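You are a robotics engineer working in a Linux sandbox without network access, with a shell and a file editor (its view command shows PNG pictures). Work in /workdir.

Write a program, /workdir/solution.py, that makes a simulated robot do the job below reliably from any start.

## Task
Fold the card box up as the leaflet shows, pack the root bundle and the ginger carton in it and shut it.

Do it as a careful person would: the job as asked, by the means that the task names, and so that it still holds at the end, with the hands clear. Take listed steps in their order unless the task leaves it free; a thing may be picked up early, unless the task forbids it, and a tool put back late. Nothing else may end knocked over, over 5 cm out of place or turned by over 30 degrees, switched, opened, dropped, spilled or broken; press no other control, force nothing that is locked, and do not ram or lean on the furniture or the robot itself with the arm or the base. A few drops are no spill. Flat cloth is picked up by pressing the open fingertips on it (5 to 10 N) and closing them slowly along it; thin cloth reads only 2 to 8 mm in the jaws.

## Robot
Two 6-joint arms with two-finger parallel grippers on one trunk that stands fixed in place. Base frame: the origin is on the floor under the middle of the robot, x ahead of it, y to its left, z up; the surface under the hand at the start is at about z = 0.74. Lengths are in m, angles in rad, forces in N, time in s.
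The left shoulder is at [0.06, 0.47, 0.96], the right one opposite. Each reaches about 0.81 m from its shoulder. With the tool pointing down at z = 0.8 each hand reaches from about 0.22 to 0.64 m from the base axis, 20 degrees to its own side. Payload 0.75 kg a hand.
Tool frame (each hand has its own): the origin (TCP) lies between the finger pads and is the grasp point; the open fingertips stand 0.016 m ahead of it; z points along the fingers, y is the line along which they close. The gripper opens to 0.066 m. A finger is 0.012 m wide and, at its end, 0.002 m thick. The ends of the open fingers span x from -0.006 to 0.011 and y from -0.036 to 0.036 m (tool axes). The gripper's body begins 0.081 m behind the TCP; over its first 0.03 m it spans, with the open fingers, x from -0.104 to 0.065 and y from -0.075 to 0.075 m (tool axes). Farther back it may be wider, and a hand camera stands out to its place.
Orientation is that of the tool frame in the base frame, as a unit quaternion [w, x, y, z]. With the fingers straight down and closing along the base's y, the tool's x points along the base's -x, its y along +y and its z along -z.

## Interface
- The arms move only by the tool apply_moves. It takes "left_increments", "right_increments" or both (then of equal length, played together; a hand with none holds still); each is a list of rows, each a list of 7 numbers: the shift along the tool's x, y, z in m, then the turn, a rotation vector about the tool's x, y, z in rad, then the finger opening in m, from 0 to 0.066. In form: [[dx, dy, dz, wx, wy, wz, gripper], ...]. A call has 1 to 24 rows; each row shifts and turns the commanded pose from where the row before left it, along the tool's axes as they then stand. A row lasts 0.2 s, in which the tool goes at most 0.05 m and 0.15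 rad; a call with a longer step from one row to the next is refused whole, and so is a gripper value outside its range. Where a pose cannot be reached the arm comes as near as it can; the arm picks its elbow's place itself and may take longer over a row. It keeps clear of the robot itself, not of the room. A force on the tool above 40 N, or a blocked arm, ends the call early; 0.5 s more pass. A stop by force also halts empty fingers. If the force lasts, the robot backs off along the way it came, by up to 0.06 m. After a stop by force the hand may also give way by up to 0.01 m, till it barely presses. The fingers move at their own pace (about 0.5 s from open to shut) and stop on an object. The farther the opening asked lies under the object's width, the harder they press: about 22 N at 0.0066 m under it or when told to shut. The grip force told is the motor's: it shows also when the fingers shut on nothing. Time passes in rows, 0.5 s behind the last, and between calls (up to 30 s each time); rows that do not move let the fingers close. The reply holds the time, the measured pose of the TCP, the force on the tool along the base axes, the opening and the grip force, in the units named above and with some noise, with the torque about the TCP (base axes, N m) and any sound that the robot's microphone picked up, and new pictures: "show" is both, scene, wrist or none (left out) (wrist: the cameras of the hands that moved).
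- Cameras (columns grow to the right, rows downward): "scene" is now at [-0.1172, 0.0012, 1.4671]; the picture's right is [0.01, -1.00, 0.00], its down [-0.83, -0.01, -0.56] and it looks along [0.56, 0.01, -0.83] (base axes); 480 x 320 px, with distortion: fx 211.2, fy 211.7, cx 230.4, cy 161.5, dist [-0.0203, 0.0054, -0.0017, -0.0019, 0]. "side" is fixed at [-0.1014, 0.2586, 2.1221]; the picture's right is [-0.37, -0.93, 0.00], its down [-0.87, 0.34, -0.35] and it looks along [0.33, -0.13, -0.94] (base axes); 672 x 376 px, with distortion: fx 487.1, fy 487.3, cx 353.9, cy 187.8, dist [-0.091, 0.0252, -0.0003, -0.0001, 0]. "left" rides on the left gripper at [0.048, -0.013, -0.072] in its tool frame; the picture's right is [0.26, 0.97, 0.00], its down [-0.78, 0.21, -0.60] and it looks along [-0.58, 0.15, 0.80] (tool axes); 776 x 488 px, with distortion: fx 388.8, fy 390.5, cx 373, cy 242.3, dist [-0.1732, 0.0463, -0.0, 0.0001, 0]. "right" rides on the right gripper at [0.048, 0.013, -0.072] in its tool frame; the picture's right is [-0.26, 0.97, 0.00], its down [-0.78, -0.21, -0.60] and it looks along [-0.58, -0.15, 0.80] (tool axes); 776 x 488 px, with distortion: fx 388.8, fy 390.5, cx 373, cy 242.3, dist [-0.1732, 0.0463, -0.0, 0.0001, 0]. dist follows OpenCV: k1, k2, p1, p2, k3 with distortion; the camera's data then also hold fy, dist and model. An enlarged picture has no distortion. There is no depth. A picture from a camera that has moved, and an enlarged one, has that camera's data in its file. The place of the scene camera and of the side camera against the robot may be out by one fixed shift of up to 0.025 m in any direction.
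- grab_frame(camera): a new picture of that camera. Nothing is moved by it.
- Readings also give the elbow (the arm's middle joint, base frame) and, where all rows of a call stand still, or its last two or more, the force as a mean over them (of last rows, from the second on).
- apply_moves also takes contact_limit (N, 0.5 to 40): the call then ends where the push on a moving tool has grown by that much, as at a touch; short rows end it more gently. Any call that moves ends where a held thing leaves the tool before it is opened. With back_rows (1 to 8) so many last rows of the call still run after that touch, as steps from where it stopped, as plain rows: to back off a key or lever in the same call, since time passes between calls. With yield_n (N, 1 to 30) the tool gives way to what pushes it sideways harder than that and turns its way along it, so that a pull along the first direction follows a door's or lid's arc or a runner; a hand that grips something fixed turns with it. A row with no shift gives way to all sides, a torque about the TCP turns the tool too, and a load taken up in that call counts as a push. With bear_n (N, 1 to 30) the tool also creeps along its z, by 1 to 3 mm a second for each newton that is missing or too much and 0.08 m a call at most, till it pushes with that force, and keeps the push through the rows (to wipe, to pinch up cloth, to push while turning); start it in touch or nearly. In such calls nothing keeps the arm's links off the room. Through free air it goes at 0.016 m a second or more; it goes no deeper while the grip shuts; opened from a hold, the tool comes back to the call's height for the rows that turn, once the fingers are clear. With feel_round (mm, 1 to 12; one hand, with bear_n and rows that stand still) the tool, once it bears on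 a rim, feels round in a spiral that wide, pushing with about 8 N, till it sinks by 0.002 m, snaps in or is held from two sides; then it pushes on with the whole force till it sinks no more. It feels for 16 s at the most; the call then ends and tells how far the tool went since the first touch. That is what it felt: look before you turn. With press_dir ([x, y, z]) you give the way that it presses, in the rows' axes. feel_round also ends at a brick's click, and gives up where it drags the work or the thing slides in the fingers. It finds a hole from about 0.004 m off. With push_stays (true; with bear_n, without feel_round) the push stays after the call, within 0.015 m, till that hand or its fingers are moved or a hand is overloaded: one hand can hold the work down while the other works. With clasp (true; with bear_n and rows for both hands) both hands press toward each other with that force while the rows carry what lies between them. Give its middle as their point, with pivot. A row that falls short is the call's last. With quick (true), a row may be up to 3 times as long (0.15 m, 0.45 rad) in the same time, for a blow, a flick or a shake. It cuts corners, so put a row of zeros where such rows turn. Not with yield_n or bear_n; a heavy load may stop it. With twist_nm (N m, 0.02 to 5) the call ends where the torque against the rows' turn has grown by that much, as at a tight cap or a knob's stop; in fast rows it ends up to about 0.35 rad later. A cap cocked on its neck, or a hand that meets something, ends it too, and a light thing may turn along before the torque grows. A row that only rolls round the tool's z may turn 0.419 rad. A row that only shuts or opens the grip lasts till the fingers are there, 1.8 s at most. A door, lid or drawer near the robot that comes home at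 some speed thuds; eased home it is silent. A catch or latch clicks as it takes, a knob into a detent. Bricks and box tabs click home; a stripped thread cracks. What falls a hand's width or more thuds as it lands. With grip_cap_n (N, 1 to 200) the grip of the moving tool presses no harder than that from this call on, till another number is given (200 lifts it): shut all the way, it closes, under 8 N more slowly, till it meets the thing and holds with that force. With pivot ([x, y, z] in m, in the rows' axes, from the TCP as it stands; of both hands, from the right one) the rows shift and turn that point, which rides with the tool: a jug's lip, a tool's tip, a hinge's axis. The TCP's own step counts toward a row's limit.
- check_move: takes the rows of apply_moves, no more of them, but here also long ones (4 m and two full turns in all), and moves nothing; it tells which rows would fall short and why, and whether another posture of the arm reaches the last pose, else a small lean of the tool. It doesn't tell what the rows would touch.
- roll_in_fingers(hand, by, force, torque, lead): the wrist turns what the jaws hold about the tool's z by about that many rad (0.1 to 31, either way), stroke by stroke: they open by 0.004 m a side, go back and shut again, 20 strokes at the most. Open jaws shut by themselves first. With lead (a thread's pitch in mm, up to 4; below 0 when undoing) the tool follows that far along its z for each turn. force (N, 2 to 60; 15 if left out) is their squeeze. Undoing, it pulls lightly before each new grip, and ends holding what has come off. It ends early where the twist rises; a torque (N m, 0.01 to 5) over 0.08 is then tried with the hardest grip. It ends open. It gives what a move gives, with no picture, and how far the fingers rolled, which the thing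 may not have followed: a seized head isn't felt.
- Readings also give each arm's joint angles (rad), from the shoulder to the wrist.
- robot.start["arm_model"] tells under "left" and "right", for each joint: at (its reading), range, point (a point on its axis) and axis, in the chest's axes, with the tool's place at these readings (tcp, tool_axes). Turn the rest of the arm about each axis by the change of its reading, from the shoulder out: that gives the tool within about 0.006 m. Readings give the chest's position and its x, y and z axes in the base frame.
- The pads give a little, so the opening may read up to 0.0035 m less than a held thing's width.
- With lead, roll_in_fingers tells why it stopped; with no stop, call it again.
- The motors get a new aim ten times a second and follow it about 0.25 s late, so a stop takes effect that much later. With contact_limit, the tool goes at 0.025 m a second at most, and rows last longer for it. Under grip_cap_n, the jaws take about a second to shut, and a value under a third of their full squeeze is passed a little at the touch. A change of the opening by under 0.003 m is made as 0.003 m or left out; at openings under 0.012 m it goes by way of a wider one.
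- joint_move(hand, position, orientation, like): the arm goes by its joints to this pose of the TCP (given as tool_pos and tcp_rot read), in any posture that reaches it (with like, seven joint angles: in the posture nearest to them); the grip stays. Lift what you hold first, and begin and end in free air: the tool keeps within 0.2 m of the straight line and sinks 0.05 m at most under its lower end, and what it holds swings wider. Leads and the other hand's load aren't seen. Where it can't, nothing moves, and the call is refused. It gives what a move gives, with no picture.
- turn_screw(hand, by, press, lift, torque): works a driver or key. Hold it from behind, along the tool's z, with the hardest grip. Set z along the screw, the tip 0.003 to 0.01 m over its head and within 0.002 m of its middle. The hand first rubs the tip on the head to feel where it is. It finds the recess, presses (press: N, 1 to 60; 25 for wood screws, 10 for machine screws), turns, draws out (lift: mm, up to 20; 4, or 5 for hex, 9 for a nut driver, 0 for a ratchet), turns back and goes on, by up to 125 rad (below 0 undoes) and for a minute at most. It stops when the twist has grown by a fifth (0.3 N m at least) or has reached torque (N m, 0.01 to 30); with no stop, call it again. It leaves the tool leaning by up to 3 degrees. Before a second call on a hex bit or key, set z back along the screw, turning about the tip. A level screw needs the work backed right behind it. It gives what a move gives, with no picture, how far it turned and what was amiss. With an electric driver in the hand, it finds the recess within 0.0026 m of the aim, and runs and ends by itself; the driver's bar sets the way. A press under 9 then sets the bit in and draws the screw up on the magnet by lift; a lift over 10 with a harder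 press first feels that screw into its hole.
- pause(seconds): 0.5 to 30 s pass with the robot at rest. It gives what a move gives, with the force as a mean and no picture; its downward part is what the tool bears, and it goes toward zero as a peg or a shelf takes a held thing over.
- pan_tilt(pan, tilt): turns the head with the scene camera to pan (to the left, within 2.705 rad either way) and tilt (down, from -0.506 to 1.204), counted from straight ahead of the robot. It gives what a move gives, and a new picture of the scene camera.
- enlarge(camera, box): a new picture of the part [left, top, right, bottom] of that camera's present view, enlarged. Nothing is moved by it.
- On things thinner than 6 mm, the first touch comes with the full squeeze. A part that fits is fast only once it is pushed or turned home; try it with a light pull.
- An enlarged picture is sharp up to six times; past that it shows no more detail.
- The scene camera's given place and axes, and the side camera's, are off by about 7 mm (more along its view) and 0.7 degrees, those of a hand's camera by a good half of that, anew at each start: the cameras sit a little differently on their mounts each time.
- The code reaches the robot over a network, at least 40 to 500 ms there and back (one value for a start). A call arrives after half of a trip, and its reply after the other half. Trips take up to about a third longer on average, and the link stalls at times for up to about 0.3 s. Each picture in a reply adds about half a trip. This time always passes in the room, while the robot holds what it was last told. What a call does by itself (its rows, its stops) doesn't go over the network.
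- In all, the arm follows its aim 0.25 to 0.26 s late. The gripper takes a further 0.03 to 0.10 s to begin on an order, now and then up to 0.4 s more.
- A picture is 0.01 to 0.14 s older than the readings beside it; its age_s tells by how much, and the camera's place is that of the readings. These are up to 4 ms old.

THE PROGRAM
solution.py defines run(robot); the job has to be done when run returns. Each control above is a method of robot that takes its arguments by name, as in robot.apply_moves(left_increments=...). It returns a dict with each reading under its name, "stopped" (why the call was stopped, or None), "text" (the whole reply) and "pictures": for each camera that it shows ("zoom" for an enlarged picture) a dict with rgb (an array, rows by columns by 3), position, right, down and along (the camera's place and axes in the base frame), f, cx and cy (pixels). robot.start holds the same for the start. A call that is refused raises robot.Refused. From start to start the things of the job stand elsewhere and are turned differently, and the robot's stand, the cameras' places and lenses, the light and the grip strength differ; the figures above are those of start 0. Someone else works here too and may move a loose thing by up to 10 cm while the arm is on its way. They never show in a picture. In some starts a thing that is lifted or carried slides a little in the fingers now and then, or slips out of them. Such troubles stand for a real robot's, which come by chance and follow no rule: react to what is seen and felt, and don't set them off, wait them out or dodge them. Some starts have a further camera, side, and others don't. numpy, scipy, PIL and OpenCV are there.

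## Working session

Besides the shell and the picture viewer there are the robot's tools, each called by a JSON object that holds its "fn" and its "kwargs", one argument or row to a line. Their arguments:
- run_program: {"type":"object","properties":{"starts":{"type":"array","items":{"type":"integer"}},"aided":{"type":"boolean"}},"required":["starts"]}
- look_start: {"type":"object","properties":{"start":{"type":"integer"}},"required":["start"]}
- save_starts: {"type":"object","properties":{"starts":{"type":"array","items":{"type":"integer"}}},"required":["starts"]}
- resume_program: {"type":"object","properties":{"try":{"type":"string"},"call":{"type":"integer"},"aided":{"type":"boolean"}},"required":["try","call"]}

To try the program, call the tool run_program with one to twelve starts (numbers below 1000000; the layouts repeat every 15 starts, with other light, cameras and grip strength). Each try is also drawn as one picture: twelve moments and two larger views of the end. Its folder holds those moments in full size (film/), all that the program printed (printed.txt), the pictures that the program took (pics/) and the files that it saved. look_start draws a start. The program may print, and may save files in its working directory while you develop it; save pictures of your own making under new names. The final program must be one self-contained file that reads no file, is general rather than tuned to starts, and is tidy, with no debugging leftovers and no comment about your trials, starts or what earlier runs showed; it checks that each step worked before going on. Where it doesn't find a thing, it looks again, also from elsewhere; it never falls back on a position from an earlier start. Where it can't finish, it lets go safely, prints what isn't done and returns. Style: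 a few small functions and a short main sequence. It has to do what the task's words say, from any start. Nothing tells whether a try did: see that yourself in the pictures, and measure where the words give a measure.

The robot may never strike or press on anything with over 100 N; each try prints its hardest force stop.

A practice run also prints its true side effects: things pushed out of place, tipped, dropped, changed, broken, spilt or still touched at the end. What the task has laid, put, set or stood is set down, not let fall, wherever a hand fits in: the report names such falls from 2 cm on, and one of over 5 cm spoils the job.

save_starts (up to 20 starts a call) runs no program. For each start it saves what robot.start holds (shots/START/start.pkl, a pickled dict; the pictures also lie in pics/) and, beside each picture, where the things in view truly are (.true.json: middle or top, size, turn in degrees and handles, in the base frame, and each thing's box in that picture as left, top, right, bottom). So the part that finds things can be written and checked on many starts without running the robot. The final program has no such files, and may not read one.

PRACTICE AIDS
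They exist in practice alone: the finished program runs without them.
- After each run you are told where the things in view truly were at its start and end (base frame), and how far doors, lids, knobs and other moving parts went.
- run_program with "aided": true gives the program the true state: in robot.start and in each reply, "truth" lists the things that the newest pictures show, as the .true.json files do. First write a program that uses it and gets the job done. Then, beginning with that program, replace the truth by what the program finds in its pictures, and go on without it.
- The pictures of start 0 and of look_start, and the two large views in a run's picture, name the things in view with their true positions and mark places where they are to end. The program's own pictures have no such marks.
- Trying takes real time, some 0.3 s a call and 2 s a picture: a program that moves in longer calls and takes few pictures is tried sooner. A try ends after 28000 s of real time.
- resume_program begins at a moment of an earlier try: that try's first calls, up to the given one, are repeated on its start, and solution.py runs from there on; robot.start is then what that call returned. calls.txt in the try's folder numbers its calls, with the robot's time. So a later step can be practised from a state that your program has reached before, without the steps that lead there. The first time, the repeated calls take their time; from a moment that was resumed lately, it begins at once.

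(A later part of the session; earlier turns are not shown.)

```bash
cd /workdir/dev; cat a_base.py b_rig.py
```

```text
import itertools

import numpy as np
import cv2
from scipy import ndimage
from scipy.optimize import least_squares
from scipy.spatial.transform import Rotation

HANDS = ("left", "right")
SIDE = {"left": 1.0, "right": -1.0}
TABLE = 0.74
CARD = 0.003
UP = np.array([0.0, 0.0, 1.0])


class Failed(Exception):
    """A step of the job could not be completed."""


# ---------------------------------------------------------------- geometry

def vec(*values):
    return np.array(values, float)


def unit(v):
    return v / np.linalg.norm(v, axis=-1, keepdims=True)


def turn(rotvec):
    return cv2.Rodrigues(np.asarray(rotvec, float))[0]


def rotvec(R):
    return Rotation.from_matrix(R).as_rotvec()


def about(axis, angle):
    c, s = np.cos(angle), np.sin(angle)
    if axis == 0:
        return np.array([[1, 0, 0], [0, c, -s], [0, s, c]])
    if axis == 1:
        return np.array([[c, 0, s], [0, 1, 0], [-s, 0, c]])
    return np.array([[c, -s, 0], [s, c, 0], [0, 0, 1]])


def wrap(angle):
    return (angle + np.pi) % (2 * np.pi) - np.pi


def attitude(heading, tilt, roll):
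    """Tool axes: fingers tilted from straight down towards a heading, then rolled (degrees)."""
    heading, tilt, roll = np.radians([heading, tilt, roll])
    return about(2, heading) @ about(1, -tilt) @ about(2, roll) @ np.diag([-1.0, 1.0, -1.0])


# ---------------------------------------------------------------- arm kinematics

UPPER_ARM, UPPER_BEND, FOREARM, WRIST_TO_TCP, TIP = 0.3059, 0.1961, 0.3, 0.1997, 0.016
TOOL_AT_ZERO = np.array([[0.0, 0, 1], [0, 1, 0], [-1, 0, 0]])
JOINT_RANGE = np.array([[-3.05, 3.05], [-1.81, 1.22], [0.04, 3.1], [-3.05, 3.05], [-1.83, 2.19], [-3.05, 3.05]])


def shoulder(hand):
    return vec(0.06, 0.47 * SIDE[hand], 0.96)


def chain(hand, q):
    """Elbow, wrist, TCP, tool axes and joint axes for six joint angles."""
    s = SIDE[hand]
    waist = about(2, -s * q[0])
    elbow = shoulder(hand) + waist @ vec(np.sin(q[1] + UPPER_BEND), 0, np.cos(q[1] + UPPER_BEND)) * UPPER_ARM
    fore = waist @ about(1, q[1] + q[2] - np.pi / 2) @ about(0, -s * q[3])
    wrist = elbow + fore[:, 0] * FOREARM
    R = fore @ about(1, q[4]) @ about(0, -s * q[5]) @ TOOL_AT_ZERO
    axes = np.array([-s * UP, waist[:, 1], waist[:, 1], -s * fore[:, 0], fore[:, 1], -s * R[:, 2]])
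    return elbow, wrist, wrist + R[:, 2] * WRIST_TO_TCP, R, axes


def forward(hand, q):
    return chain(hand, q)[2:4]


def jacobian(hand, q):
    elbow, wrist, tcp, R, axes = chain(hand, q)
    points = np.array([shoulder(hand), shoulder(hand), elbow, wrist, wrist, wrist])
    return np.cross(axes, tcp + R[:, 2] * TIP - points).T


def inverse(hand, p, R, near=None):
    """Joint angles for a TCP pose, in the posture nearest to `near`; None where it is out of reach."""
    s = SIDE[hand]
    d = p - R[:, 2] * WRIST_TO_TCP - shoulder(hand)
    azimuth, out, span = np.arctan2(d[1], d[0]), np.hypot(d[0], d[1]), np.linalg.norm(d)
    if not 0.1 < span < UPPER_ARM + FOREARM - 0.002:
        return None
    lean = np.arctan2(out, d[2]) - np.arccos((UPPER_ARM ** 2 + span ** 2 - FOREARM ** 2) / (2 * UPPER_ARM * span))
    pitch = np.arctan2(UPPER_ARM * np.cos(lean) - d[2], out - UPPER_ARM * np.sin(lean))
    M = (about(2, azimuth) @ about(1, pitch)).T @ R @ TOOL_AT_ZERO.T
    bend = np.arccos(np.clip(M[0, 0], -1, 1))
    roll, spin = np.arctan2(M[1, 0], -M[2, 0]), np.arctan2(M[0, 1], M[0, 2])
    arm = [-s * azimuth, lean - UPPER_BEND, pitch + np.pi / 2 - lean + UPPER_BEND]
    postures = [vec(*arm, wrap(flip - s * roll), sign * bend, wrap(flip - s * spin))
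                for flip, sign in ((0, 1), (np.pi, -1))]
    if near is None:
        return postures[0]
    return min(postures, key=lambda q: np.abs(q - near)[3:].sum())


def in_range(q, margin=0.0):
    return q is not None and bool(np.all(q > JOINT_RANGE[:, 0] + margin) and np.all(q < JOINT_RANGE[:, 1] - margin))


# ---------------------------------------------------------------- motion

OPEN = 0.066
PLAY_MIDDLE = vec(-0.0005, 0.0225, 0.005, 0.0, 0.0, 0.0)
PLAY_HALF = vec(0.003, 0.0175, 0.0075, 0.003, 0.004, 0.003)
JOINT_STIFFNESS = vec(150, 190, 350, 50, 100, 10)
WORK_MIDDLE = vec(0.35, 0.0, 0.8)


def true_tcp(hand, q, errors):
    """The TCP's true pose at these joint readings."""
    p, R = forward(hand, q + errors[:6])
    tilt = turn([*errors[15:], 0])
    return tilt @ (p - WORK_MIDDLE) + WORK_MIDDLE + errors[6:9], tilt @ R


class Arm:
    """One arm: its calibration, its readings and the pose that it was last told."""

    def __init__(self, hand, reply):
        self.hand = hand
        self.errors = np.zeros(17)      # joint offsets, base shift, camera shift, camera turn, base tilt
        self.read(reply)
        self.told = forward(hand, self.q)
        self.sense = np.zeros(6)        # the way that each joint last ran
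        self.grip = self.width
        self.aim = self.pose()
        self.push = np.zeros(3)
        self.halted = True              # whether the pose that it was last told is only a guess

    def read(self, reply):
        w, x, y, z = reply[self.hand + "_tcp_rot"]
        joints = np.array(reply[self.hand + "_joint angles"])[[0, 1, 3, 4, 5, 6]]
        fine = inverse(self.hand, np.array(reply[self.hand + "_tool_pos"]),
                       Rotation.from_quat([x, y, z, w]).as_matrix(), joints)
        self.q = fine if fine is not None and np.abs(fine - joints).max() < 0.02 else joints
        self.width = reply[self.hand + "_gripper_width"]
        self.force = np.array(reply[self.hand + "_ft_force"])

    def pose(self):
        """Where the middle between the fingertips truly is, and the tool's axes."""
        p, R = true_tcp(self.hand, self.q, self.errors)
        return p + R[:, 2] * TIP, R

    def joints(self, tip, R, near=None):
        """The joint readings at which the fingertips truly have this pose."""
        near = None if near is None else near + self.errors[:6]
        back = turn([*self.errors[15:], 0]).T
        p = back @ (tip - R[:, 2] * TIP - self.errors[6:9] - WORK_MIDDLE) + WORK_MIDDLE
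        q = inverse(self.hand, p, back @ R, near)
        return q - self.errors[:6] if in_range(q) else None

    def commands(self, path):
        """Poses to command so that the tips follow a path, allowing for the play in the joints."""
        last, result = self.q, []
        for tip, R, grip, push in path:
            q = self.joints(tip, R, last)
            if q is None:
                raise Failed("the %s hand cannot reach %s" % (self.hand, np.round(tip, 3)))
            self.sense = np.clip(self.sense + (q - last) / 0.0015, -1, 1)
            load = jacobian(self.hand, q).T @ push / JOINT_STIFFNESS
            result.append((*forward(self.hand, q - PLAY_MIDDLE + PLAY_HALF * self.sense + load), grip))
            last = q
        return result

    def swing(self, tip, R, grip):
        """A straight path on which the hand turns the way that its joints allow; empty where there is none."""
        start, end = self.joints(*self.aim, self.q), self.joints(tip, R)
        if start is None or end is None:
            return []
        n = int(max(np.linalg.norm(tip - self.aim[0]) / 0.04, np.linalg.norm(rotvec(R.T @ self.aim[1])) / 0.12,
                    np.abs(end - start)[3:].max() / 0.2)) + 1
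        path, q = [], start
        for t in np.arange(1, n + 1) / n:
            pose = self.aim[0] + (tip - self.aim[0]) * t, true_tcp(self.hand, start + (end - start) * t, self.errors)[1]
            last, q = q, self.joints(*pose, q)
            if not in_range(q, 0.03) or np.abs(q - last).max() > 0.5 or q[4] < 0.15:
                return []
            path.append((*pose, grip, np.zeros(3)))
        return path

    def line(self, tip, R=None, grip=None, push=(0, 0, 0), step=0.02, rows=1, start=None):
        """A straight path from the last aim."""
        tip0, R0, _, push0 = start or (*self.aim, self.grip, self.push)
        R = R0 if R is None else R
        grip = (start[2] if start else self.grip) if grip is None else grip
        w = rotvec(R0.T @ R)
        n = int(max(rows, np.ceil(np.linalg.norm(tip - tip0) / step), np.ceil(np.linalg.norm(w) / 0.11)))
        return [(tip0 + (tip - tip0) * t, R0 @ turn(w * t), grip, push0 + (np.array(push) - push0) * t)
                for t in np.arange(1, n + 1) / n]


def increments(start, poses, parts):
    """Rows for apply_moves; the step to each pose is cut into so many parts."""
    (p, R), rows = start, []
    for (p1, R1, grip), n in zip(poses, parts):
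        shift, w = (p1 - p) / n, rotvec(R.T @ R1) / n
        for i in range(n):
            rows.append([*map(float, (R @ turn(w * i)).T @ shift), *map(float, w), float(np.clip(grip, 0, OPEN))])
        p, R = p1, R1
    return rows


def parts_needed(start, poses):
    poses = [start] + poses
    return [int(max(np.linalg.norm(b[0] - a[0]) / 0.048, np.linalg.norm(rotvec(a[1].T @ b[1])) / 0.145)) + 1
            for a, b in zip(poses, poses[1:])]


class Rig:
    """Both arms, moved by the true places of their fingertips."""

    def __init__(self, robot):
        self.robot = robot
        self.reply = robot.start
        self.arms = {hand: Arm(hand, robot.start) for hand in HANDS}
        self.heard = ""

    def __getitem__(self, hand):
        return self.arms[hand]

    def call(self, control, **arguments):
        self.reply = getattr(self.robot, control)(**arguments)
        if "left_tool_pos" in self.reply:
            for arm in self.arms.values():
                arm.read(self.reply)
        self.heard += self.reply["text"]
        return self.reply

    def jump(self, hand, tip, R):
        """Go through free air by the joints."""
        arm = self[hand]
        q = arm.joints(np.array(tip), R)
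        if q is None:
            raise Failed("the %s hand cannot reach %s" % (hand, np.round(tip, 3)))
        p, told = forward(hand, q - PLAY_MIDDLE)
        x, y, z, w = Rotation.from_matrix(told).as_quat()
        self.call("joint_move", hand=hand, position=p.tolist(), orientation=[w, x, y, z],
                  like=np.insert(q, 2, 0.0).tolist())
        arm.told, arm.aim, arm.push = (p, told), (np.array(tip, float), R), np.zeros(3)
        arm.sense, arm.halted = np.clip((q - arm.q) / PLAY_HALF, -1, 1), False

    def follow(self, paths, **options):
        """Play a path for one hand or both. A stop ends it, and False is returned."""
        n = max(map(len, paths.values()))
        paths = {hand: path + path[-1:] * (n - len(path)) for hand, path in paths.items()}
        poses = {hand: self[hand].commands(path) for hand, path in paths.items()}
        parts = np.max([parts_needed(self[hand].told, poses[hand]) for hand in paths], axis=0)
        rows = {hand: increments(self[hand].told, poses[hand], parts) for hand in paths}
        for hand, path in paths.items():
            arm = self[hand]
            arm.told, arm.aim, arm.grip, arm.push = poses[hand][-1][:2], path[-1][:2], path[-1][2], path[-1][3]
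        for first in range(0, parts.sum(), 24):
            chunk = {hand + "_increments": rows[hand][first:first + 24] for hand in paths}
            if self.call("apply_moves", **chunk, **options)["stopped"]:
                print("stopped:", self.reply["stopped"])
                for hand in paths:
                    arm = self[hand]
                    arm.told, arm.aim, arm.push, arm.halted = forward(hand, arm.q), arm.pose(), np.zeros(3), True
                return False
        return True

    def move(self, hand, tip, R=None, **how):
        return self.follow({hand: self[hand].line(np.array(tip, float), R, **how)})

    def travel(self, hand, tip, R, grip=None):
        """Go through free air, in a straight line where the arm can."""
        arm = self[hand]
        tip, grip = np.array(tip, float), arm.grip if grip is None else grip
        path = [] if arm.halted else arm.swing(tip, R, grip)
        if not path:
            self.jump(hand, tip, R)
            path = arm.line(tip, R, grip) * int(abs(arm.width - grip) > 0.002)
        if path:
            self.follow({hand: path})
```

```bash
cd /workdir/dev; cat c_vis.py d_box.py
```

```text
# ---------------------------------------------------------------- cameras

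class View:
    """A picture with its camera's pose and lens."""

    def __init__(self, picture, position=None, axes=None):
        self.picture = picture
        self.rgb = picture["rgb"]
        self.position = np.array(picture["position"]) if position is None else position
        self.axes = np.stack([picture[k] for k in ("right", "down", "along")], 1) if axes is None else axes
        self.focal = vec(picture["f"], picture.get("fy", picture["f"]))
        self.centre = vec(picture["cx"], picture["cy"])
        self.dist = np.array(picture.get("dist", np.zeros(5)), float)

    def moved(self, x):
        return View(self.picture, self.position + x[:3], turn(x[3:6]) @ self.axes)

    def project(self, points):
        d = (points - self.position) @ self.axes
        x, y = np.clip(d[..., :2] / np.maximum(d[..., 2:], 1e-3), -2, 2).T
        k1, k2, p1, p2, k3 = self.dist
        r2 = x * x + y * y
        gain = 1 + r2 * (k1 + r2 * (k2 + r2 * k3))
        bent = np.stack([x * gain + 2 * p1 * x * y + p2 * (r2 + 2 * x * x),
                         y * gain + 2 * p2 * x * y + p1 * (r2 + 2 * y * y)]).T
        return bent * self.focal + self.centre

    def on_plane(self, pixels, z):
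        K = np.array([[self.focal[0], 0, self.centre[0]], [0, self.focal[1], self.centre[1]], [0, 0, 1]])
        flat = cv2.undistortPointsIter(np.array(pixels, float).reshape(-1, 1, 2), K, self.dist, None, None,
                                       (cv2.TERM_CRITERIA_COUNT, 30, 0)).reshape(-1, 2)
        rays = np.c_[flat, np.ones(len(flat))] @ self.axes.T
        return self.position + rays * (z - self.position[2]) / rays[:, 2:]

    def card_or_table(self):
        """+1 where the picture shows brown card, -1 where it shows the blue table, else 0."""
        rgb = cv2.GaussianBlur(self.rgb.astype(np.float32), (0, 0), 0.8)
        r, g, b = rgb.transpose(2, 0, 1)
        warm = (r - b) / (r + g + b + 30)
        return ((warm > 0.05) & (r > 1.02 * g) & (r > 45)).astype(np.float32) - ((warm < -0.035) & (b > 45))

    def card_level(self):
        rgb = self.rgb.astype(np.float32)
        return cv2.GaussianBlur(rgb[..., 0] - 0.6 * rgb[..., 2], (0, 0), 0.7)


def sample(image, pixels):
    return ndimage.map_coordinates(image, [pixels[..., 1], pixels[..., 0]], order=1)


# ---------------------------------------------------------------- the flat blank

HALF_OUTLINE = [
    (0, -178.3), (24, -178.3), (26, -181.4), (58, -181.4), (60, -178.3), (71.1, -178.3), (74.1, -131.3),
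    (74.1, -126.2), (78, -126.2), (78, -82), (76.5, -74.4), (80.1, -74.4), (80.1, -134), (113, -134), (123, -114),
    (123, -74.4), (124.6, -74.4), (124.6, 74.4), (122.8, 74.4), (122.8, 108.7), (112.8, 128.8), (79.8, 128.8),
    (79.8, 74.4), (76.7, 74.4), (76.7, 125.8), (73.2, 125.8), (73.2, 131.5), (80, 133), (88, 138), (96, 147),
    (104, 159), (112.3, 175), (112.3, 245.7), (73.2, 260.9), (73.2, 268.5), (67.3, 268.5), (55.8, 307.5), (0, 307.5)]
OUTLINE = np.array(HALF_OUTLINE + [(-x, y) for x, y in HALF_OUTLINE[-2:0:-1]]) / 1000
SLOTS = [np.array([(s * 24, -72.6), (s * 24, -68.2), (s * 60, -68.2), (s * 60, -72.6)][::s]) / 1000 for s in (1, -1)]


def edge_points(polygons, step=0.004):
    """Points along the edges of flat polygons, and the outward normals there."""
    points, normals = [], []
    for polygon in polygons:
        for a, b in zip(polygon, np.roll(polygon, -1, 0)):
            length = np.linalg.norm(b - a)
            if length >= 0.008:
                d = (b - a) / length
                for t in np.linspace(0.002, length - 0.002, int((length - 0.004) / step) + 2)[1:-1]:
                    points.append([*(a + d * t), 0.0])
                    normals.append([d[1], -d[0], 0.0])
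    return np.array(points), np.array(normals)


EDGE, EDGE_NORMAL = edge_points([OUTLINE] + SLOTS)
EDGE_IS_OUTER = np.array([cv2.pointPolygonTest(np.float32(OUTLINE * 1000), tuple(p[:2] * 1000), True) < -6
                          for p in EDGE + EDGE_NORMAL * 0.01])


def placed(pose, points, z=TABLE):
    """Points of the box's own frame in the base frame, for a box pose (x, y, yaw)."""
    return np.asarray(points) @ about(2, pose[2]).T + vec(pose[0], pose[1], z)


def find_blank(view):
    """Search the whole table for the flat blank; returns its pose and how well it matches."""
    cell = 0.004
    xs, ys = np.arange(-0.25, 1.15, cell), np.arange(-0.9, 0.9, cell)
    grid = np.stack(np.broadcast_arrays(xs[:, None], ys[None], TABLE + CARD), -1)
    top = sample(view.card_or_table(), view.project(grid)) * ((xs > 0.08) & (xs < 0.85))[:, None]
    best, half = (-1, None), 85
    for yaw in np.radians(np.arange(-180, 180, 3)):
        shape = np.zeros((2 * half + 1,) * 2, np.uint8)
        corners = (OUTLINE @ about(2, yaw)[:2, :2].T / cell + half)[:, ::-1]
        cv2.fillPoly(shape, [np.int32(np.round(corners * 8))], 1, shift=3)
        template = 2.0 * shape - cv2.dilate(shape, np.ones((9, 9))) - 0.7 * cv2.erode(shape, np.ones((9, 9)))
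        score = cv2.matchTemplate(np.float32(top), np.float32(template), cv2.TM_CCORR) / np.abs(template).sum()
        i, j = np.unravel_index(score.argmax(), score.shape)
        if score[i, j] > best[0]:
            best = score[i, j], vec(xs[i + half], ys[j + half], yaw)
    return best[1], best[0]


def nearest_edges(level, usable, pixels, outward, reach):
    """Where the card's level drops most steeply along each outward line, and whether that is a clear edge."""
    steps = np.arange(-reach - 1, reach + 1.01, 0.5)
    lines = pixels[:, None] + outward[:, None] * steps[:, None]
    profile = sample(level, lines)
    drop = profile[:, :-2] - profile[:, 2:]
    k, i = np.clip(drop.argmax(1), 1, drop.shape[1] - 2), np.arange(len(pixels))
    a, b, c = drop[i, k - 1], drop[i, k], drop[i, k + 1]
    offset = steps[k + 1] + 0.5 * np.clip(0.5 * (a - c) / np.minimum(a - 2 * b + c, -1e-6), -1, 1)
    return pixels + outward * offset[:, None], (b > 7) & (sample(usable, lines).min(1) > 0.99)


def fit_outline(view, projector, x, spread, usable, coarse=True):
    """Fit parameters x, by which projector(x, points) draws the flat blank, to its outline in a picture."""
    start, colours, level = x.copy(), view.card_or_table() * usable, view.card_level()
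    rim, out = EDGE[EDGE_IS_OUTER][::2], EDGE_NORMAL[EDGE_IS_OUTER][::2]
    scale = view.focal[0] / np.linalg.norm(view.position - vec(0.4, 0, TABLE))
    for width in (0.012, 0.005) if coarse else ():
        blurred = cv2.GaussianBlur(colours, (0, 0), min(max(width * scale * 0.7, 1), 1000 * width))
        probes, sign = np.r_[rim - out * width, rim + out * width], np.repeat([1, -1], len(rim))
        x = least_squares(lambda x: np.r_[1 - sample(blurred, projector(x, probes)) * sign, (x - start) / spread],
                          x, x_scale=spread, max_nfev=30).x
    for reach in (8, 4, 2.5):
        pixels = projector(x, EDGE)
        along = unit(projector(x, EDGE + np.cross(EDGE_NORMAL, UP) * 0.001) - pixels + 1e-9)
        outward = np.c_[along[:, 1], -along[:, 0]]
        outward *= np.sign(((projector(x, EDGE + EDGE_NORMAL * 0.001) - pixels) * outward).sum(1))[:, None]
        found, good = nearest_edges(level, usable, pixels, outward, reach)
        good &= EDGE_IS_OUTER | (reach < 5)
        fit = least_squares(lambda x: np.r_[((projector(x, EDGE[good]) - found[good]) * outward[good]).sum(1),
                                            0.3 * (x - start) / spread],
                            x, loss="cauchy", f_scale=reach / 4, x_scale=spread)
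        x = fit.x
    return x, int((np.abs(fit.fun[:-len(x)]) < 0.8).sum()), fit.jac


def not_fingers(view):
    """Mask of a hand camera's picture without the dark fingers."""
    dark = np.uint8(cv2.GaussianBlur(view.rgb, (0, 0), 1.5).max(2) < 55)
    return 1 - np.float32(cv2.dilate(cv2.morphologyEx(dark, cv2.MORPH_OPEN, np.ones((11, 11))), np.ones((9, 9))))


def locate_camera(view, pose, usable, search=0.0):
    """Find a camera's true pose from the blank that it sees."""
    def projector(x, points):
        return view.moved(x).project(placed(pose, points, TABLE + CARD))

    x = np.zeros(6)
    if search:
        blurred = cv2.GaussianBlur(view.card_or_table() * usable, (0, 0), 12)
        rim, out = EDGE[EDGE_IS_OUTER][::2], EDGE_NORMAL[EDGE_IS_OUTER][::2]
        probes, sign = np.r_[rim - out * 0.012, rim + out * 0.012], np.repeat([1, -1], len(rim))
        swings = np.arange(-search, search + 0.01, 0.03)
        guesses = [np.r_[0, 0, 0, view.axes @ vec(a, b, c)] for a in swings for b in swings for c in (-0.06, 0, 0.06)]
        x = max(guesses, key=lambda x: sample(blurred, projector(x, probes)) @ sign)
    x, count, weight = fit_outline(view, projector, x, np.repeat([0.02, 0.1], 3), usable)
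    return view.moved(x), count, np.linalg.cholesky(weight.T @ weight).T


# ---------------------------------------------------------------- calibration

ERROR_SPREAD = np.r_[np.radians([1.0, 1.0, 1.0, 2.0, 2.0, 3.0]), [0.006] * 3, [0.005] * 3, np.radians([0.5] * 5)]


def camera_mount(hand):
    """A hand camera's nominal place and axes in the tool frame."""
    s = SIDE[hand]
    right = unit(vec(0.2559 * s, 0.9667, 0))
    along = unit(vec(-0.597 * right[1], 0.597 * right[0], 0.8024))
    return vec(0.0482, -0.0129 * s, -0.072), np.stack([right, np.cross(along, right), along], 1)


def camera_pose(hand, q, errors):
    p, R = true_tcp(hand, q, errors)
    place, axes = camera_mount(hand)
    return p + R @ (place + errors[9:12]), R @ turn(errors[12:15]) @ axes


def hand_view(rig, hand):
    """A new picture of a hand's camera with its calibrated pose, and the joint readings that belong to it."""
    view = View(rig.call("grab_frame", camera=hand)["pictures"][hand])
    place, axes = camera_mount(hand)
    R = Rotation.from_matrix(view.axes @ axes.T).as_matrix()
    q = inverse(hand, view.position - R @ place, R, rig[hand].q)
    q = rig[hand].q if q is None else q
    return View(view.picture, *camera_pose(hand, q, rig[hand].errors)), q


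def solve_errors(rig, sights, pose):
    """Fit both arms' errors and the blank's pose to the camera poses found from the blank."""
    spread = np.r_[0.03, 0.03, 0.05, ERROR_SPREAD, ERROR_SPREAD]

    def misfit(x):
        errors, yaw = dict(zip(HANDS, x[3:].reshape(2, -1))), about(2, x[2])
        out = [np.r_[x[:3] - pose, x[3:]] / spread]
        for hand, q, position, axes, weight in sights:
            p, R = camera_pose(hand, q, errors[hand])
            out.append(weight @ np.r_[yaw.T @ (p - vec(x[0], x[1], 0)) - position, rotvec(yaw.T @ R @ axes.T)])
        return np.concatenate(out)

    fit = least_squares(misfit, np.r_[pose, rig["left"].errors, rig["right"].errors], x_scale=spread, loss="soft_l1",
                        f_scale=2.0, max_nfev=15)
    rig["left"].errors, rig["right"].errors = fit.x[3:].reshape(2, -1)
    return fit.x[:3], np.abs(fit.fun[len(spread):]).reshape(-1, 6).max(1)


def sight(rig, hand, pose):
    """One calibration picture: joint readings, and the camera's pose in the blank's frame with its weight."""
    view, q = hand_view(rig, hand)
    view, count, weight = locate_camera(view, pose, not_fingers(view), search=0.12)
    if count < 90:
        return None
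    back = about(2, -pose[2])
    rotate = np.kron(np.eye(2), back)
    cover = rotate @ np.linalg.inv(weight.T @ weight) @ rotate.T * 0.25 + np.diag(np.repeat([3e-4, 1e-3], 3) ** 2)
    return (hand, q, back @ (view.position - vec(pose[0], pose[1], 0)), back @ view.axes,
            np.linalg.cholesky(np.linalg.inv(cover)).T)


def park(rig, hand):
    place = vec(0.27, 0.5 * SIDE[hand], 1.02)
    if np.linalg.norm(rig[hand].pose()[0] - place) > 0.03:
        rig.travel(hand, place, attitude(0, 0, 0))


def look_pose(arm, target, heading, tilt, roll, distance):
    """A hand pose from which its camera looks at a target past the open fingers."""
    R = attitude(heading, tilt, roll)
    place, axes = camera_mount(arm.hand)
    return target - R @ axes @ unit(vec(0, -0.15, 1)) * distance + R @ (vec(0, 0, TIP) - place), R


CALIBRATION_LOOKS = [(50, 5, 0), (55, 5, 90), (60, 30, 160), (95, 40, 90), (10, 35, 100), (10, 30, -80), (60, 0, -100),
                     (100, 25, -60)]


def calibrate(rig, pose):
    sights = []
    for hand in HANDS:
        s, arm = SIDE[hand], rig[hand]
        target = placed(pose, vec(0, 0.04, 0))
        target[:2] = np.clip(target[:2], [0.36, -0.1], [0.45, 0.1])
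        for heading, tilt, roll in CALIBRATION_LOOKS:
            tip, R = look_pose(arm, target, -s * heading, tilt, s * roll, 0.27)
            tip[:] = np.clip(tip[0], 0.27, 0.45), tip[1], max(tip[2], 0.86)
            for _ in range(20):
                q = arm.joints(tip, R)
                if in_range(q, 0.1) and q[2] > 0.7:
                    break
                tip[1] += s * 0.015
            else:
                continue
            rig.jump(hand, tip, R)
            seen = sight(rig, hand, pose)
            if seen:
                sights.append(seen)
                pose, misses = solve_errors(rig, sights, pose)
        park(rig, hand)
    print("calibration", len(sights), np.round(misses, 1))
    view = View(rig.call("grab_frame", camera="scene")["pictures"]["scene"])
    view = locate_camera(view, pose, np.ones(view.rgb.shape[:2], np.float32), search=0.03)[0]
    rig.scene = view.position, view.axes
    return pose


# ---------------------------------------------------------------- the folding box

def both_ways(half):
    return half + [(-x, y) for x, y in half[::-1]]


def mirrored(panels):
    """The panels of the +X half together with their mirror images."""
    result = {}
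    for s, sign in ((1, "+"), (-1, "-")):
        for name, (parent, (x, y), (dx, dy), corners) in panels.items():
            result[name + sign] = (parent + sign * (parent in panels), (s * x, y), (s * dx, dy),
                                   [(s * x, y) for x, y in corners[::s]])
    return result


# name: parent, a point of the crease, the way from the crease into the panel, outline (mm, in the flat blank)
PANELS = {
    "base": (None, None, None, both_ways([(76.6, -76.7), (76.6, 76.7)])),
    "front": ("base", (0, -76.7), (0, -1), both_ways([(78, -124.7), (78, -82), (76.6, -76.7)])),
    "top": ("front", (0, -124.7), (0, -1), both_ways([(74.1, -131.3), (74.1, -124.7)])),
    "inner": ("top", (0, -131.3), (0, -1), both_ways([(24, -178.3), (26, -181.4), (58, -181.4), (60, -178.3),
                                                     (71.1, -178.3), (74.1, -131.3)])),
    "back": ("base", (0, 76.7), (0, 1), both_ways([(76.7, 76.7), (76.7, 124.7)])),
    "lid": ("back", (0, 124.7), (0, 1), both_ways([(72, 124.7), (72, 267.8)])),
    "flap": ("lid", (0, 267.8), (0, 1), both_ways([(67.3, 267.8), (55.8, 307.5)])),
    **mirrored({
        "side": ("base", (76.6, 0), (1, 0), [(76.6, -73.2), (124.6, -73.2), (124.6, 73.2), (76.6, 73.2)]),
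        "front ear": ("side", (100, -73.2), (0, -1), [(80.1, -134), (113, -134), (123, -114), (123, -73.2), (80.1, -73.2)]),
        "back ear": ("side", (100, 73.2), (0, 1), [(79.8, 73.2), (122.8, 73.2), (122.8, 108.7), (112.8, 128.8), (79.8, 128.8)]),
        "wing": ("lid", (72, 210), (1, 0), [(72, 131.5), (80, 133), (88, 138), (96, 147), (104, 159), (112.3, 175),
                                            (112.3, 245.7), (72, 260.9)])})}


class Box:
    """The box's pose on the table and the angles of its creases (degrees)."""

    def __init__(self, pose, angles=None):
        self.pose = np.array(pose, float)
        self.angles = dict(angles or dict.fromkeys(PANELS, 0.0))

    def bent(self, angles):
        return Box(self.pose, {**self.angles, **angles})

    def frame(self, panel):
        """Rotation and shift that take a panel from the flat blank to where it is."""
        parent, crease, out, _ = PANELS[panel]
        if parent is None:
            return about(2, self.pose[2]), vec(self.pose[0], self.pose[1], TABLE + CARD / 2)
        R, p = self.frame(parent)
        fold, crease = turn(vec(out[1], -out[0], 0) * np.radians(self.angles[panel])), vec(*crease, 0) / 1000
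        return R @ fold, p + R @ (crease - fold @ crease)

    def at(self, x, y, z=0.0, panel="base"):
        """A point of a panel, given in mm in the flat blank, with z counted from the middle of the card."""
        R, p = self.frame(panel)
        return R @ vec(x, y, z) / 1000 + p

    def crease(self, panel):
        """A point of a panel's crease, the parent's outward direction and normal, and the crease's axis."""
        parent, point, out, _ = PANELS[panel]
        R = self.frame(parent)[0]
        out = R @ vec(*out, 0)
        return self.at(*point, 0, parent), out, R[:, 2], np.cross(out, R[:, 2])
```

```bash
cd /workdir/dev; cat f_place.py g_fold.py dbg.py; cat e9.py e13.py e15.py b.sh p.sh
```

```text
# ---------------------------------------------------------------- bringing the blank to the work place

WORK_POSE = vec(0.36, -0.01, -np.pi / 2)
DRAG_SPOTS = [vec(s * x, y, 0) / 1000 for s in (1, -1) for x, y in
              ((50, -155), (100, -105), (105, -45), (105, 45), (100, 100), (95, 210), (40, 285), (40, 0), (40, 190))]
HAND_CORNERS = np.array([(x, s * y, -d) for s in (1, -1) for x, y, d in (
    (22, 75, 88), (-22, 75, 88), (72, 34, 82), (72, 34, 127), (-112, 30, 108), (-112, 30, 160))]) / 1000


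def scene_view(rig):
    view = View(rig.call("grab_frame", camera="scene")["pictures"]["scene"])
    return View(view.picture, *rig.scene)


def fit_blank(view, pose, usable=None):
    usable = np.ones(view.rgb.shape[:2], np.float32) if usable is None else usable
    return fit_outline(view, lambda x, points: view.project(placed(x, points, TABLE + CARD)), pose,
                       vec(0.02, 0.02, 0.1), usable)[:2]


def look_for_blank(rig):
    for hand in HANDS:
        park(rig, hand)
    view = scene_view(rig)
    return fit_blank(view, find_blank(view)[0])[0]


def low_corner(R):
    """How far the lowest corner of the closed fingertips lies under their middle."""
    return np.abs(R[2]) @ vec(0.007, 0.002, 0.0018)


def reach_of(hand, point):
    return np.linalg.norm((point - shoulder(hand))[..., :2], axis=-1)


def poking(hand, point):
    """Tool axes for a fingertip at a point: upright close by, leaning out where the arm would be stretched."""
    x, y, _ = point - shoulder(hand)
    return attitude(np.degrees(np.arctan2(y, x)), np.clip((np.hypot(x, y) - 0.45) * 270, 0, 30), 0)


def room_for(tip, R):
    """Whether a hand keeps clear of the robot's own stand and of the far left, where the leaflet is."""
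    x, y, z = (tip + HAND_CORNERS @ R.T).T
    return not np.any((x < 0.186) & (z < 0.845) | (y > 0.12) & (x > 0.55 - 0.17 * y))


def drag_tracks(pose, goal):
    """Tracks for a fingertip of each hand that take the blank as far towards a pose as they can.
    Where no two can be found, or it needs no turning, one fingertip draws it nearer."""
    options = []
    for part, turning in ((1.05, 1), (0.7, 1), (0.45, 1), (0.25, 1), (1.1, 0), (0.6, 0)):
        change = part * vec(*(goal - pose)[:2], turning * wrap(goal[2] - pose[2]))
        steps = int(np.linalg.norm(change * [1, 1, 0.25]) / 0.01) + 2
        tracks = np.stack([placed(pose + change * t, DRAG_SPOTS, TABLE + CARD) for t in np.linspace(0, 1, steps)], 1)
        usable = {hand: [(t, reach_of(hand, t).max()) for t in tracks if 0.3 < reach_of(hand, t).min()
                         and reach_of(hand, t).max() < 0.58 and all(room_for(p, poking(hand, p)) for p in t)]
                  for hand in HANDS}
        if not turning:
            bonus = 2 if abs(wrap(goal[2] - pose[2])) < 0.07 else -2
            options += [(bonus + part - far, {hand: t}) for hand in HANDS for t, far in usable[hand]]
        for (left, far), (right, farther) in itertools.product(*usable.values()) if turning else ():
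            apart = np.linalg.norm(left[0] - right[0])
            if apart > 0.24 and (left - right)[:, 1].min() > 0.14:
                options.append((part + apart - far - farther, {"left": left, "right": right}))
    if not options:
        raise Failed("the blank is out of reach")
    return max(options, key=lambda option: option[0])[1]


def drag(rig, tracks):
    """Press the closed fingertips on the card and draw it along the table."""
    paths = {}
    for hand, track in tracks.items():
        poses = [(p, poking(hand, p)) for p in [track[0]] * 2 + list(track)]
        paths[hand] = [(p + UP * low_corner(R), R, 0.0, -UP * 5) for p, R in poses]
        come_down(rig, hand, paths[hand][0][0] + UP * 0.005, paths[hand][0][1], 0.0)
    rig.follow(paths)
    rig.follow({hand: rig[hand].line(rig[hand].aim[0] + UP * 0.08) for hand in tracks})


def place_blank(rig, pose):
    for _ in range(10):
        if np.linalg.norm((WORK_POSE - pose)[:2]) < 0.012 and abs(wrap(WORK_POSE[2] - pose[2])) < 0.07:
            return pose
        tracks = drag_tracks(pose, WORK_POSE)
        print("drag", {h: np.round(t[[0, -1], :2], 3).tolist() for h, t in tracks.items()})
        drag(rig, tracks)
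        pose = look_for_blank(rig)
        print("blank at", pose)
    raise Failed("the blank could not be brought to the work place")


# ---------------------------------------------------------------- folding moves

HAND_AT = {"+": "right", "-": "left"}
SIGN = {"+": 1, "-": -1}
TIP_BEYOND = 0.0018         # from the point that the arm aims to the very end of a finger


def other(hand):
    return HANDS[1 - HANDS.index(hand)]


def across(box, hand, tilt, roll=0):
    """Tool axes of a hand that points across the box from its own side; with roll 90 its camera faces the lid."""
    return attitude(np.degrees(box.pose[2]) + 90 - 90 * SIDE[hand], tilt, roll * SIDE[hand])


def fan(out, up, angle):
    """Along a panel that is folded by an angle, and the normal of its inner face."""
    c, s = np.cos(np.radians(angle)), np.sin(np.radians(angle))
    return c * out + s * up, c * up - s * out


def by_finger(end, R, way, opening):
    """The aim that puts the end of one finger at a point; that finger lies this way from the other."""
    return end - R[:, 2] * TIP_BEYOND - R[:, 1] * np.sign(R[:, 1] @ way) * opening / 2


def come_down(rig, hand, tip, R, grip, height=0.09):
    """Come over a place, set the fingers and sink to it."""
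    rig.travel(hand, vec(tip[0], tip[1], max(TABLE + height, tip[2] + 0.02)), R, grip)
    rig.move(hand, tip, grip=grip, step=0.015)


def go_up(rig, hand, height=0.09):
    tip = rig[hand].aim[0]
    rig.move(hand, vec(tip[0], tip[1], max(tip[2], TABLE + height)), step=0.015)


def step_back(rig, hand):
    """Take a hand up and out to its own side."""
    go_up(rig, hand, 0.1)
    rig.move(hand, vec(0.34, 0.24 * SIDE[hand], TABLE + 0.15), step=0.04)


def wait(rig, seconds):
    while seconds > 0:
        rig.call("pause", seconds=float(np.clip(seconds, 0.5, 30)))
        seconds -= 30


def press_on(rig, hand, point, R, force=12):
    """Hold the card down with the closed fingertips."""
    point = point + UP * low_corner(R)
    come_down(rig, hand, point + UP * 0.005, R, 0.0)
    rig.move(hand, point, push=-UP * force, rows=3)


def nip_up(rig, hand, box, panel, along, width, R, stages=((12, 12), (18, 8), (26, 0)), cap=10):
    """Open a gap under a flat flap: one finger stands on its neighbour, the other nips its edge and lifts it."""
    point, out, up, axis = box.crease(panel)
    point = point + axis * along
    inner = point + out * (width - 0.0625) + up * CARD / 2

    def pose(angle, opening=None):
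        reach = point + fan(out, up, angle)[0] * width - fan(out, up, angle)[1] * CARD / 2 - inner
        tilt = turn(axis * np.arctan2(reach @ up, reach @ out))
        return inner + tilt @ (out * (opening or np.linalg.norm(reach)) / 2 + up * low_corner(R)), tilt @ R

    tip, tilted = pose(0.4, OPEN)
    come_down(rig, hand, tip + up * 0.006, tilted, OPEN)
    rig.move(hand, tip, push=-up * 12, rows=4)
    rig.follow({hand: [(*pose(0.4), 0.046, -up * 12)] * 4}, grip_cap_n=cap)
    note(rig, "nipped", hand, box)
    angle = 0
    for goal, seconds in stages:
        rig.follow({hand: [(*pose(a), 0.046, -up * 12) for a in np.arange(angle + 2, goal + 1, 2)]})
        note(rig, "raised", hand, box)
        if rig[hand].width < 0.055:
            break
        angle = goal
        wait(rig, seconds)
    rig.follow({hand: [(*pose(angle, OPEN), OPEN, -up * 3)] * 3}, grip_cap_n=200)
    rig.move(hand, rig[hand].aim[0] + up * 0.02 + out * 0.005, R)
    go_up(rig, hand)
    note(rig, "free")
    return angle


def scoop_over(rig, hand, box, panel, along, width, R, angle, seconds):
    """Slide the lower finger under a flap, fold the flap over and keep it there for a while."""
    point, out, up, axis = box.crease(panel)
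    point = point + axis * along

    def pose(angle, radius, force):
        radial, normal = fan(out, up, angle)
        end = point + radial * radius - normal * (CARD / 2 + 0.002 * (angle > 130))
        end[2] = max(end[2], TABLE + 0.002 * abs(R[2, 1]))
        return by_finger(end, R, -up, OPEN), R, OPEN, force

    come_down(rig, hand, pose(0, width + 0.01, 0)[0] + up * 0.005, R, OPEN)
    rig.follow({hand: [pose(0, width + r, -up * 4 - out * f) for r, f in
                       ((0.01, 0), (0.008, 0), (0.004, 0), (0, 1), (-0.004, 3), (-0.008, 4))]})
    note(rig, "under", hand, box)
    path = [pose(a, width - min(0.008 + a / 5000, 0.014), fan(out, up, max(a, 40))[1] * (3 + a / 40))
            for a in np.linspace(0, angle, int(angle / 6) + 1)[1:]]
    for part in np.array_split(np.arange(len(path)), 4):
        rig.follow({hand: [path[i] for i in part]})
        note(rig, "sweep", hand, box)
    wait(rig, seconds)
    note(rig, "held", hand, box)
    rig.follow({hand: [pose(a, width - 0.012, np.zeros(3)) for a in np.linspace(angle, 60, 9)[1:]]})
    go_up(rig, hand, 0.11)
    note(rig, "free")


def ear_crease(box, ear, height):
    """A point of an upright ear's crease, the way along the unfolded ear, and the way into the box."""
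    s, end, axes = SIGN[ear[-1]], (1 if ear.startswith("back") else -1), box.frame("base")[0]
    return box.at(s * 76.6, end * 73.2, height), axes[:, 1] * end, axes[:, 0] * -s


def start_ear(rig, hand, box, ear, roll):
    """Push an ear half way round, low down where that does not tip its side wall."""
    point, out, inward = ear_crease(box, ear, 9)
    facing = fan(out, inward, 35)[1]
    R = turn(np.cross(inward, UP) * np.radians(18)) @ attitude(np.degrees(np.arctan2(facing[1], facing[0])), 0, roll * SIDE[hand])

    def pose(angle):
        radial, normal = fan(out, inward, angle)
        end = point + radial * 0.042 - normal * (CARD / 2 + 0.006 * abs(normal @ R[:, 0]))
        return by_finger(end, R, -facing, 0.036), R, 0.036, np.zeros(3)

    first = box.angles[ear] - 16
    come_down(rig, hand, *pose(first)[:3])
    rig.follow({hand: [pose(a) for a in np.linspace(first, 40, 8)[1:]]})
    note(rig, "ear", hand, box)
    rig.follow({hand: [pose(a) for a in np.linspace(40, 88, 8)[1:]]})
    note(rig, "ear", hand, box)
    rig.follow({hand: [pose(a) for a in np.linspace(88, 25, 7)[1:]]})
    go_up(rig, hand, 0.07)
    note(rig, "free")


def fold_ear(rig, hand, box, ear, R, angle=165):
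    """Carry an ear round with one finger, while the other backs the side wall, and squeeze the two together."""
    point, out, inward = ear_crease(box, ear, 23)

    def pose(angle, gap=0.007):
        radial, normal = fan(out, inward, angle)
        flank = 0.014 * abs(normal @ out) + 0.010 * max(normal @ inward, 0)
        finger = point + radial * 0.034 - normal * (CARD / 2 + flank)
        opening = max((finger - point) @ inward + gap, 0.04 * (angle < 120))
        return by_finger(finger, R, inward, opening), R, opening, np.zeros(3)

    come_down(rig, hand, *pose(22)[:3], height=0.07)
    for a, b in ((22, 65), (65, 100), (100, 135), (135, 155)):
        if not rig.follow({hand: [pose(t) for t in np.linspace(a, b, 6)[1:]]}):
            raise Failed("the %s is stuck" % ear)
        note(rig, "ear %d" % b, hand, box)
    opening = CARD + 0.028 * np.tan(np.radians(180 - angle))
    middle = point - out * 0.034 + inward * (opening - CARD) / 2 - R[:, 2] * TIP_BEYOND
    rig.follow({hand: [(middle, R, opening, np.zeros(3))] * 4})
    note(rig, "squeezed", hand, box)
    rig.follow({hand: [pose(t) for t in np.linspace(155, 75, 8)]})
    go_up(rig, hand)
    note(rig, "free")


import pickle, os
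np.set_printoptions(precision=4, suppress=True, linewidth=170)
def ncalls(rig): return getattr(rig,'n',0)
_call=Rig.call
def _counted(self,control,**a):
    r=_call(self,control,**a); self.n=ncalls(self)+1
    for l in r['text'].split('\n'):
        if not l.startswith(('left','right','time_s','chest','head','stops so far','stopped')) and 'f, cx and cy' not in l and l.strip() not in ('','taken'): print('   TEXT',self.n,l[:260])
    return r
Rig.call=_counted
def save(rig,name,**extra):
    st=dict(arms={h:a.__dict__ for h,a in rig.arms.items()},extra=extra,n=ncalls(rig),scene=getattr(rig,'scene',None))
    pickle.dump(st,open(name+'.pkl','wb')); print('CHECKPOINT',name,'call',ncalls(rig))
def load(rig,f):
    st=pickle.load(open(f,'rb')); rig.n=st['n']; rig.scene=st.get('scene')
    for h in HANDS: rig[h].halted=False; rig[h].__dict__.update(st['arms'][h])
    return st['extra']
def show(rig,h,tag=''):
    a=rig[h]; p,R=a.pose()
    print(tag,h[0],'#%d'%ncalls(rig),'aim',np.round(a.aim[0]*1000,1),'err',np.round((p-a.aim[0])*1000,1),'rot',np.round(np.degrees(rotvec(R@a.aim[1].T)),1),'F',a.force,'w',a.width)
def short(n): return ''.join(w[0] for w in n[9:].split()) if n[9:]!='lid' else 'lid'
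def truth(rig,tag='',cam='scene'):
    r=rig.call('grab_frame',camera=cam); T=r.get('truth',[])
    print(tag,'#%d'%ncalls(rig),'t',r.get('time_s'),{short(t['name']):t['now'] for t in T if 'now' in t and abs(t['now'])>0.4},[(t['centre'],t['yaw'],t['tilt']) for t in T if t['name']=='card box'])
def snap(rig,P,half=40,cam='scene'):
    if not hasattr(rig,'cams'): rig.cams={}
    if cam not in rig.cams: rig.cams[cam]=View(rig.call('grab_frame',camera=cam)['pictures'][cam])
    u,v=rig.cams[cam].project(np.array(P))
    return rig.call('enlarge',camera=cam,box=[float(u-half),float(v-half/1.5),float(u+half),float(v+half/1.5)])['pictures']['zoom']
def ang(rig):
    T=rig.reply.get('truth',[])
    old=rig.__dict__.setdefault('old',{}); new={short(t['name']):t['now'] for t in T if 'now' in t and abs(t['now']-old.get(short(t['name']),0))>0.7}
    old.update(new); return ' '.join('%s=%.0f'%kv for kv in new.items())
def showb(rig,h,pose,tag='',off=(0,0,0)):
    a=rig[h]; p,R=a.pose(); p=p+R@np.array(off); q=a.aim[0]+a.aim[1]@np.array(off)
    loc=lambda p: np.round(about(2,-pose[2])@(p-vec(pose[0],pose[1],TABLE))*1000,1)
    print(tag,h[0],'#%d'%ncalls(rig),'aim',loc(q),'at',loc(p),'F',np.round(about(2,-pose[2])@a.force),'w',a.width,ang(rig))

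def boxpose(rig):
    T=rig.call('grab_frame',camera='scene').get('truth',[])
    d={t['name']:t for t in T}
    return [(t['centre'],t['yaw']) for t in T if t['name']=='card box']
def watch(box,*skip): pass
def note(rig,tag='',h=None,box=None):
    s=''
    if h:
        a=rig[h]; e=(a.pose()[0]-a.aim[0])*1000; B=about(2,-box.pose[2])
        s='%s err %s F %s w %.1f'%(h[0],np.round(B@e,1),np.round(B@a.force),a.width*1000)
    print(tag,'#%d'%ncalls(rig),s,ang(rig))
def look(rig,cam='side'): rig.call('grab_frame',camera=cam)
def zoom(rig,h,P,half=65):
    a=rig[h]; pos,ax=camera_pose(h,a.q,a.errors)
    if not hasattr(rig,'hp'): rig.hp={}
    if h not in rig.hp: rig.hp[h]=rig.call('grab_frame',camera=h)['pictures'][h]
    u,v=View(rig.hp[h],pos,ax).project(np.array(P))
    return rig.call('enlarge',camera=h,box=[float(u-half),float(v-half/1.6),float(u+half),float(v+half/1.6)])['pictures']['zoom']
NAMES={'right side':'side+','left side':'side-','right front ear':'front ear+','left front ear':'front ear-','right back ear':'back ear+','left back ear':'back ear-','front wall':'front','wall top':'top','inner wall':'inner','back wall':'back','lid':'lid','lid flap':'flap','right lid wing':'wing+','left lid wing':'wing-'}
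def tb(rig,box,off=(-0.0015,-0.0005)):
    "true box"
    T=rig.call('grab_frame',camera='scene').get('truth',[])
    for t in T:
        if t['name']=='card box': box.pose=vec(t['centre'][0]+off[0],t['centre'][1]+off[1],np.radians(t['yaw'])); tilt=t['tilt']
        if t['name'][9:] in NAMES: box.angles[NAMES[t['name'][9:]]]=t['now']
    print('BOX #%d'%ncalls(rig),box.pose.round(3),{k:v for k,v in box.angles.items() if abs(v)>0.5})
def run(robot):
    rig=Rig(robot)
    for h in HANDS: park(rig,h)
    view=View(rig.call('grab_frame',camera='scene')['pictures']['scene'])
    pose=calibrate(rig,find_blank(view)[0]); print(pose); truth(rig)
    save(rig,'cal',pose=pose)
    pose=place_blank(rig,pose); truth(rig)
    save(rig,'placed',pose=pose)
def run(robot):
    rig=Rig(robot); pose=load(rig,'/workdir/runs/016_start8/cal.pkl')['pose']
    pose=place_blank(rig,pose); truth(rig)
    save(rig,'placed',pose=pose)
    sides(rig,Box(pose))
def sides(rig,box):
    watch(box)
    for s in '+-':
        h=HAND_AT[s]; nip_up(rig,h,box,'side'+s,SIGN[s]*0.045,0.048,across(box,h,0,90)); park(rig,h)
    box.pose=fit_blank(scene_view(rig),box.pose)[0]; print(box.pose); truth(rig)
    save(rig,'nipped',pose=box.pose)
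    for s in '+-':
        h=HAND_AT[s]; watch(box,'side'+s)
        press_on(rig,other(h),box.at(-SIGN[s]*5,0,1.5),across(box,other(h),27,90))
        scoop_over(rig,h,box,'side'+s,0,0.048,across(box,h,50,90),143,30); box.angles['side'+s]=88
        park(rig,h); go_up(rig,other(h),0.11); park(rig,other(h))
    park(rig,'right'); truth(rig)
    save(rig,'sides',pose=box.pose)
def run(robot):
    rig=Rig(robot); box=Box(load(rig,'/workdir/runs/027_start8/sides.pkl')['pose']); watch(box)
    box.angles.update({'side+':87,'side-':88}); tb(rig,box)
    for s in '+-':
        h=HAND_AT[s]
        for e,end,a in (('front ear',-1,165),('back ear',1,160)):
            watch(box,e+s,'side'+s)
            press_on(rig,other(h),box.at(-SIGN[s]*12,-end*38,1.5),across(box,other(h),26,-end*90))
            start_ear(rig,h,box,e+s,90*end)
            fold_ear(rig,h,box,e+s,across(box,h,10,90*end),a); box.angles[e+s]=90; step_back(rig,h); go_up(rig,other(h),0.11)
        park(rig,h); park(rig,other(h)); tb(rig,box)
    snap(rig,box.at(0,0,20),60)
    save(rig,'ears',pose=box.pose,angles=box.angles)
#!/bin/bash
cd /workdir; cat dev/[a-h]_*.py dev/dbg.py dev/$1.py > solution.py; python3 -m py_compile solution.py
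#!/bin/bash
cat $(ls -d /workdir/runs/* | tail -1)/printed.txt
```

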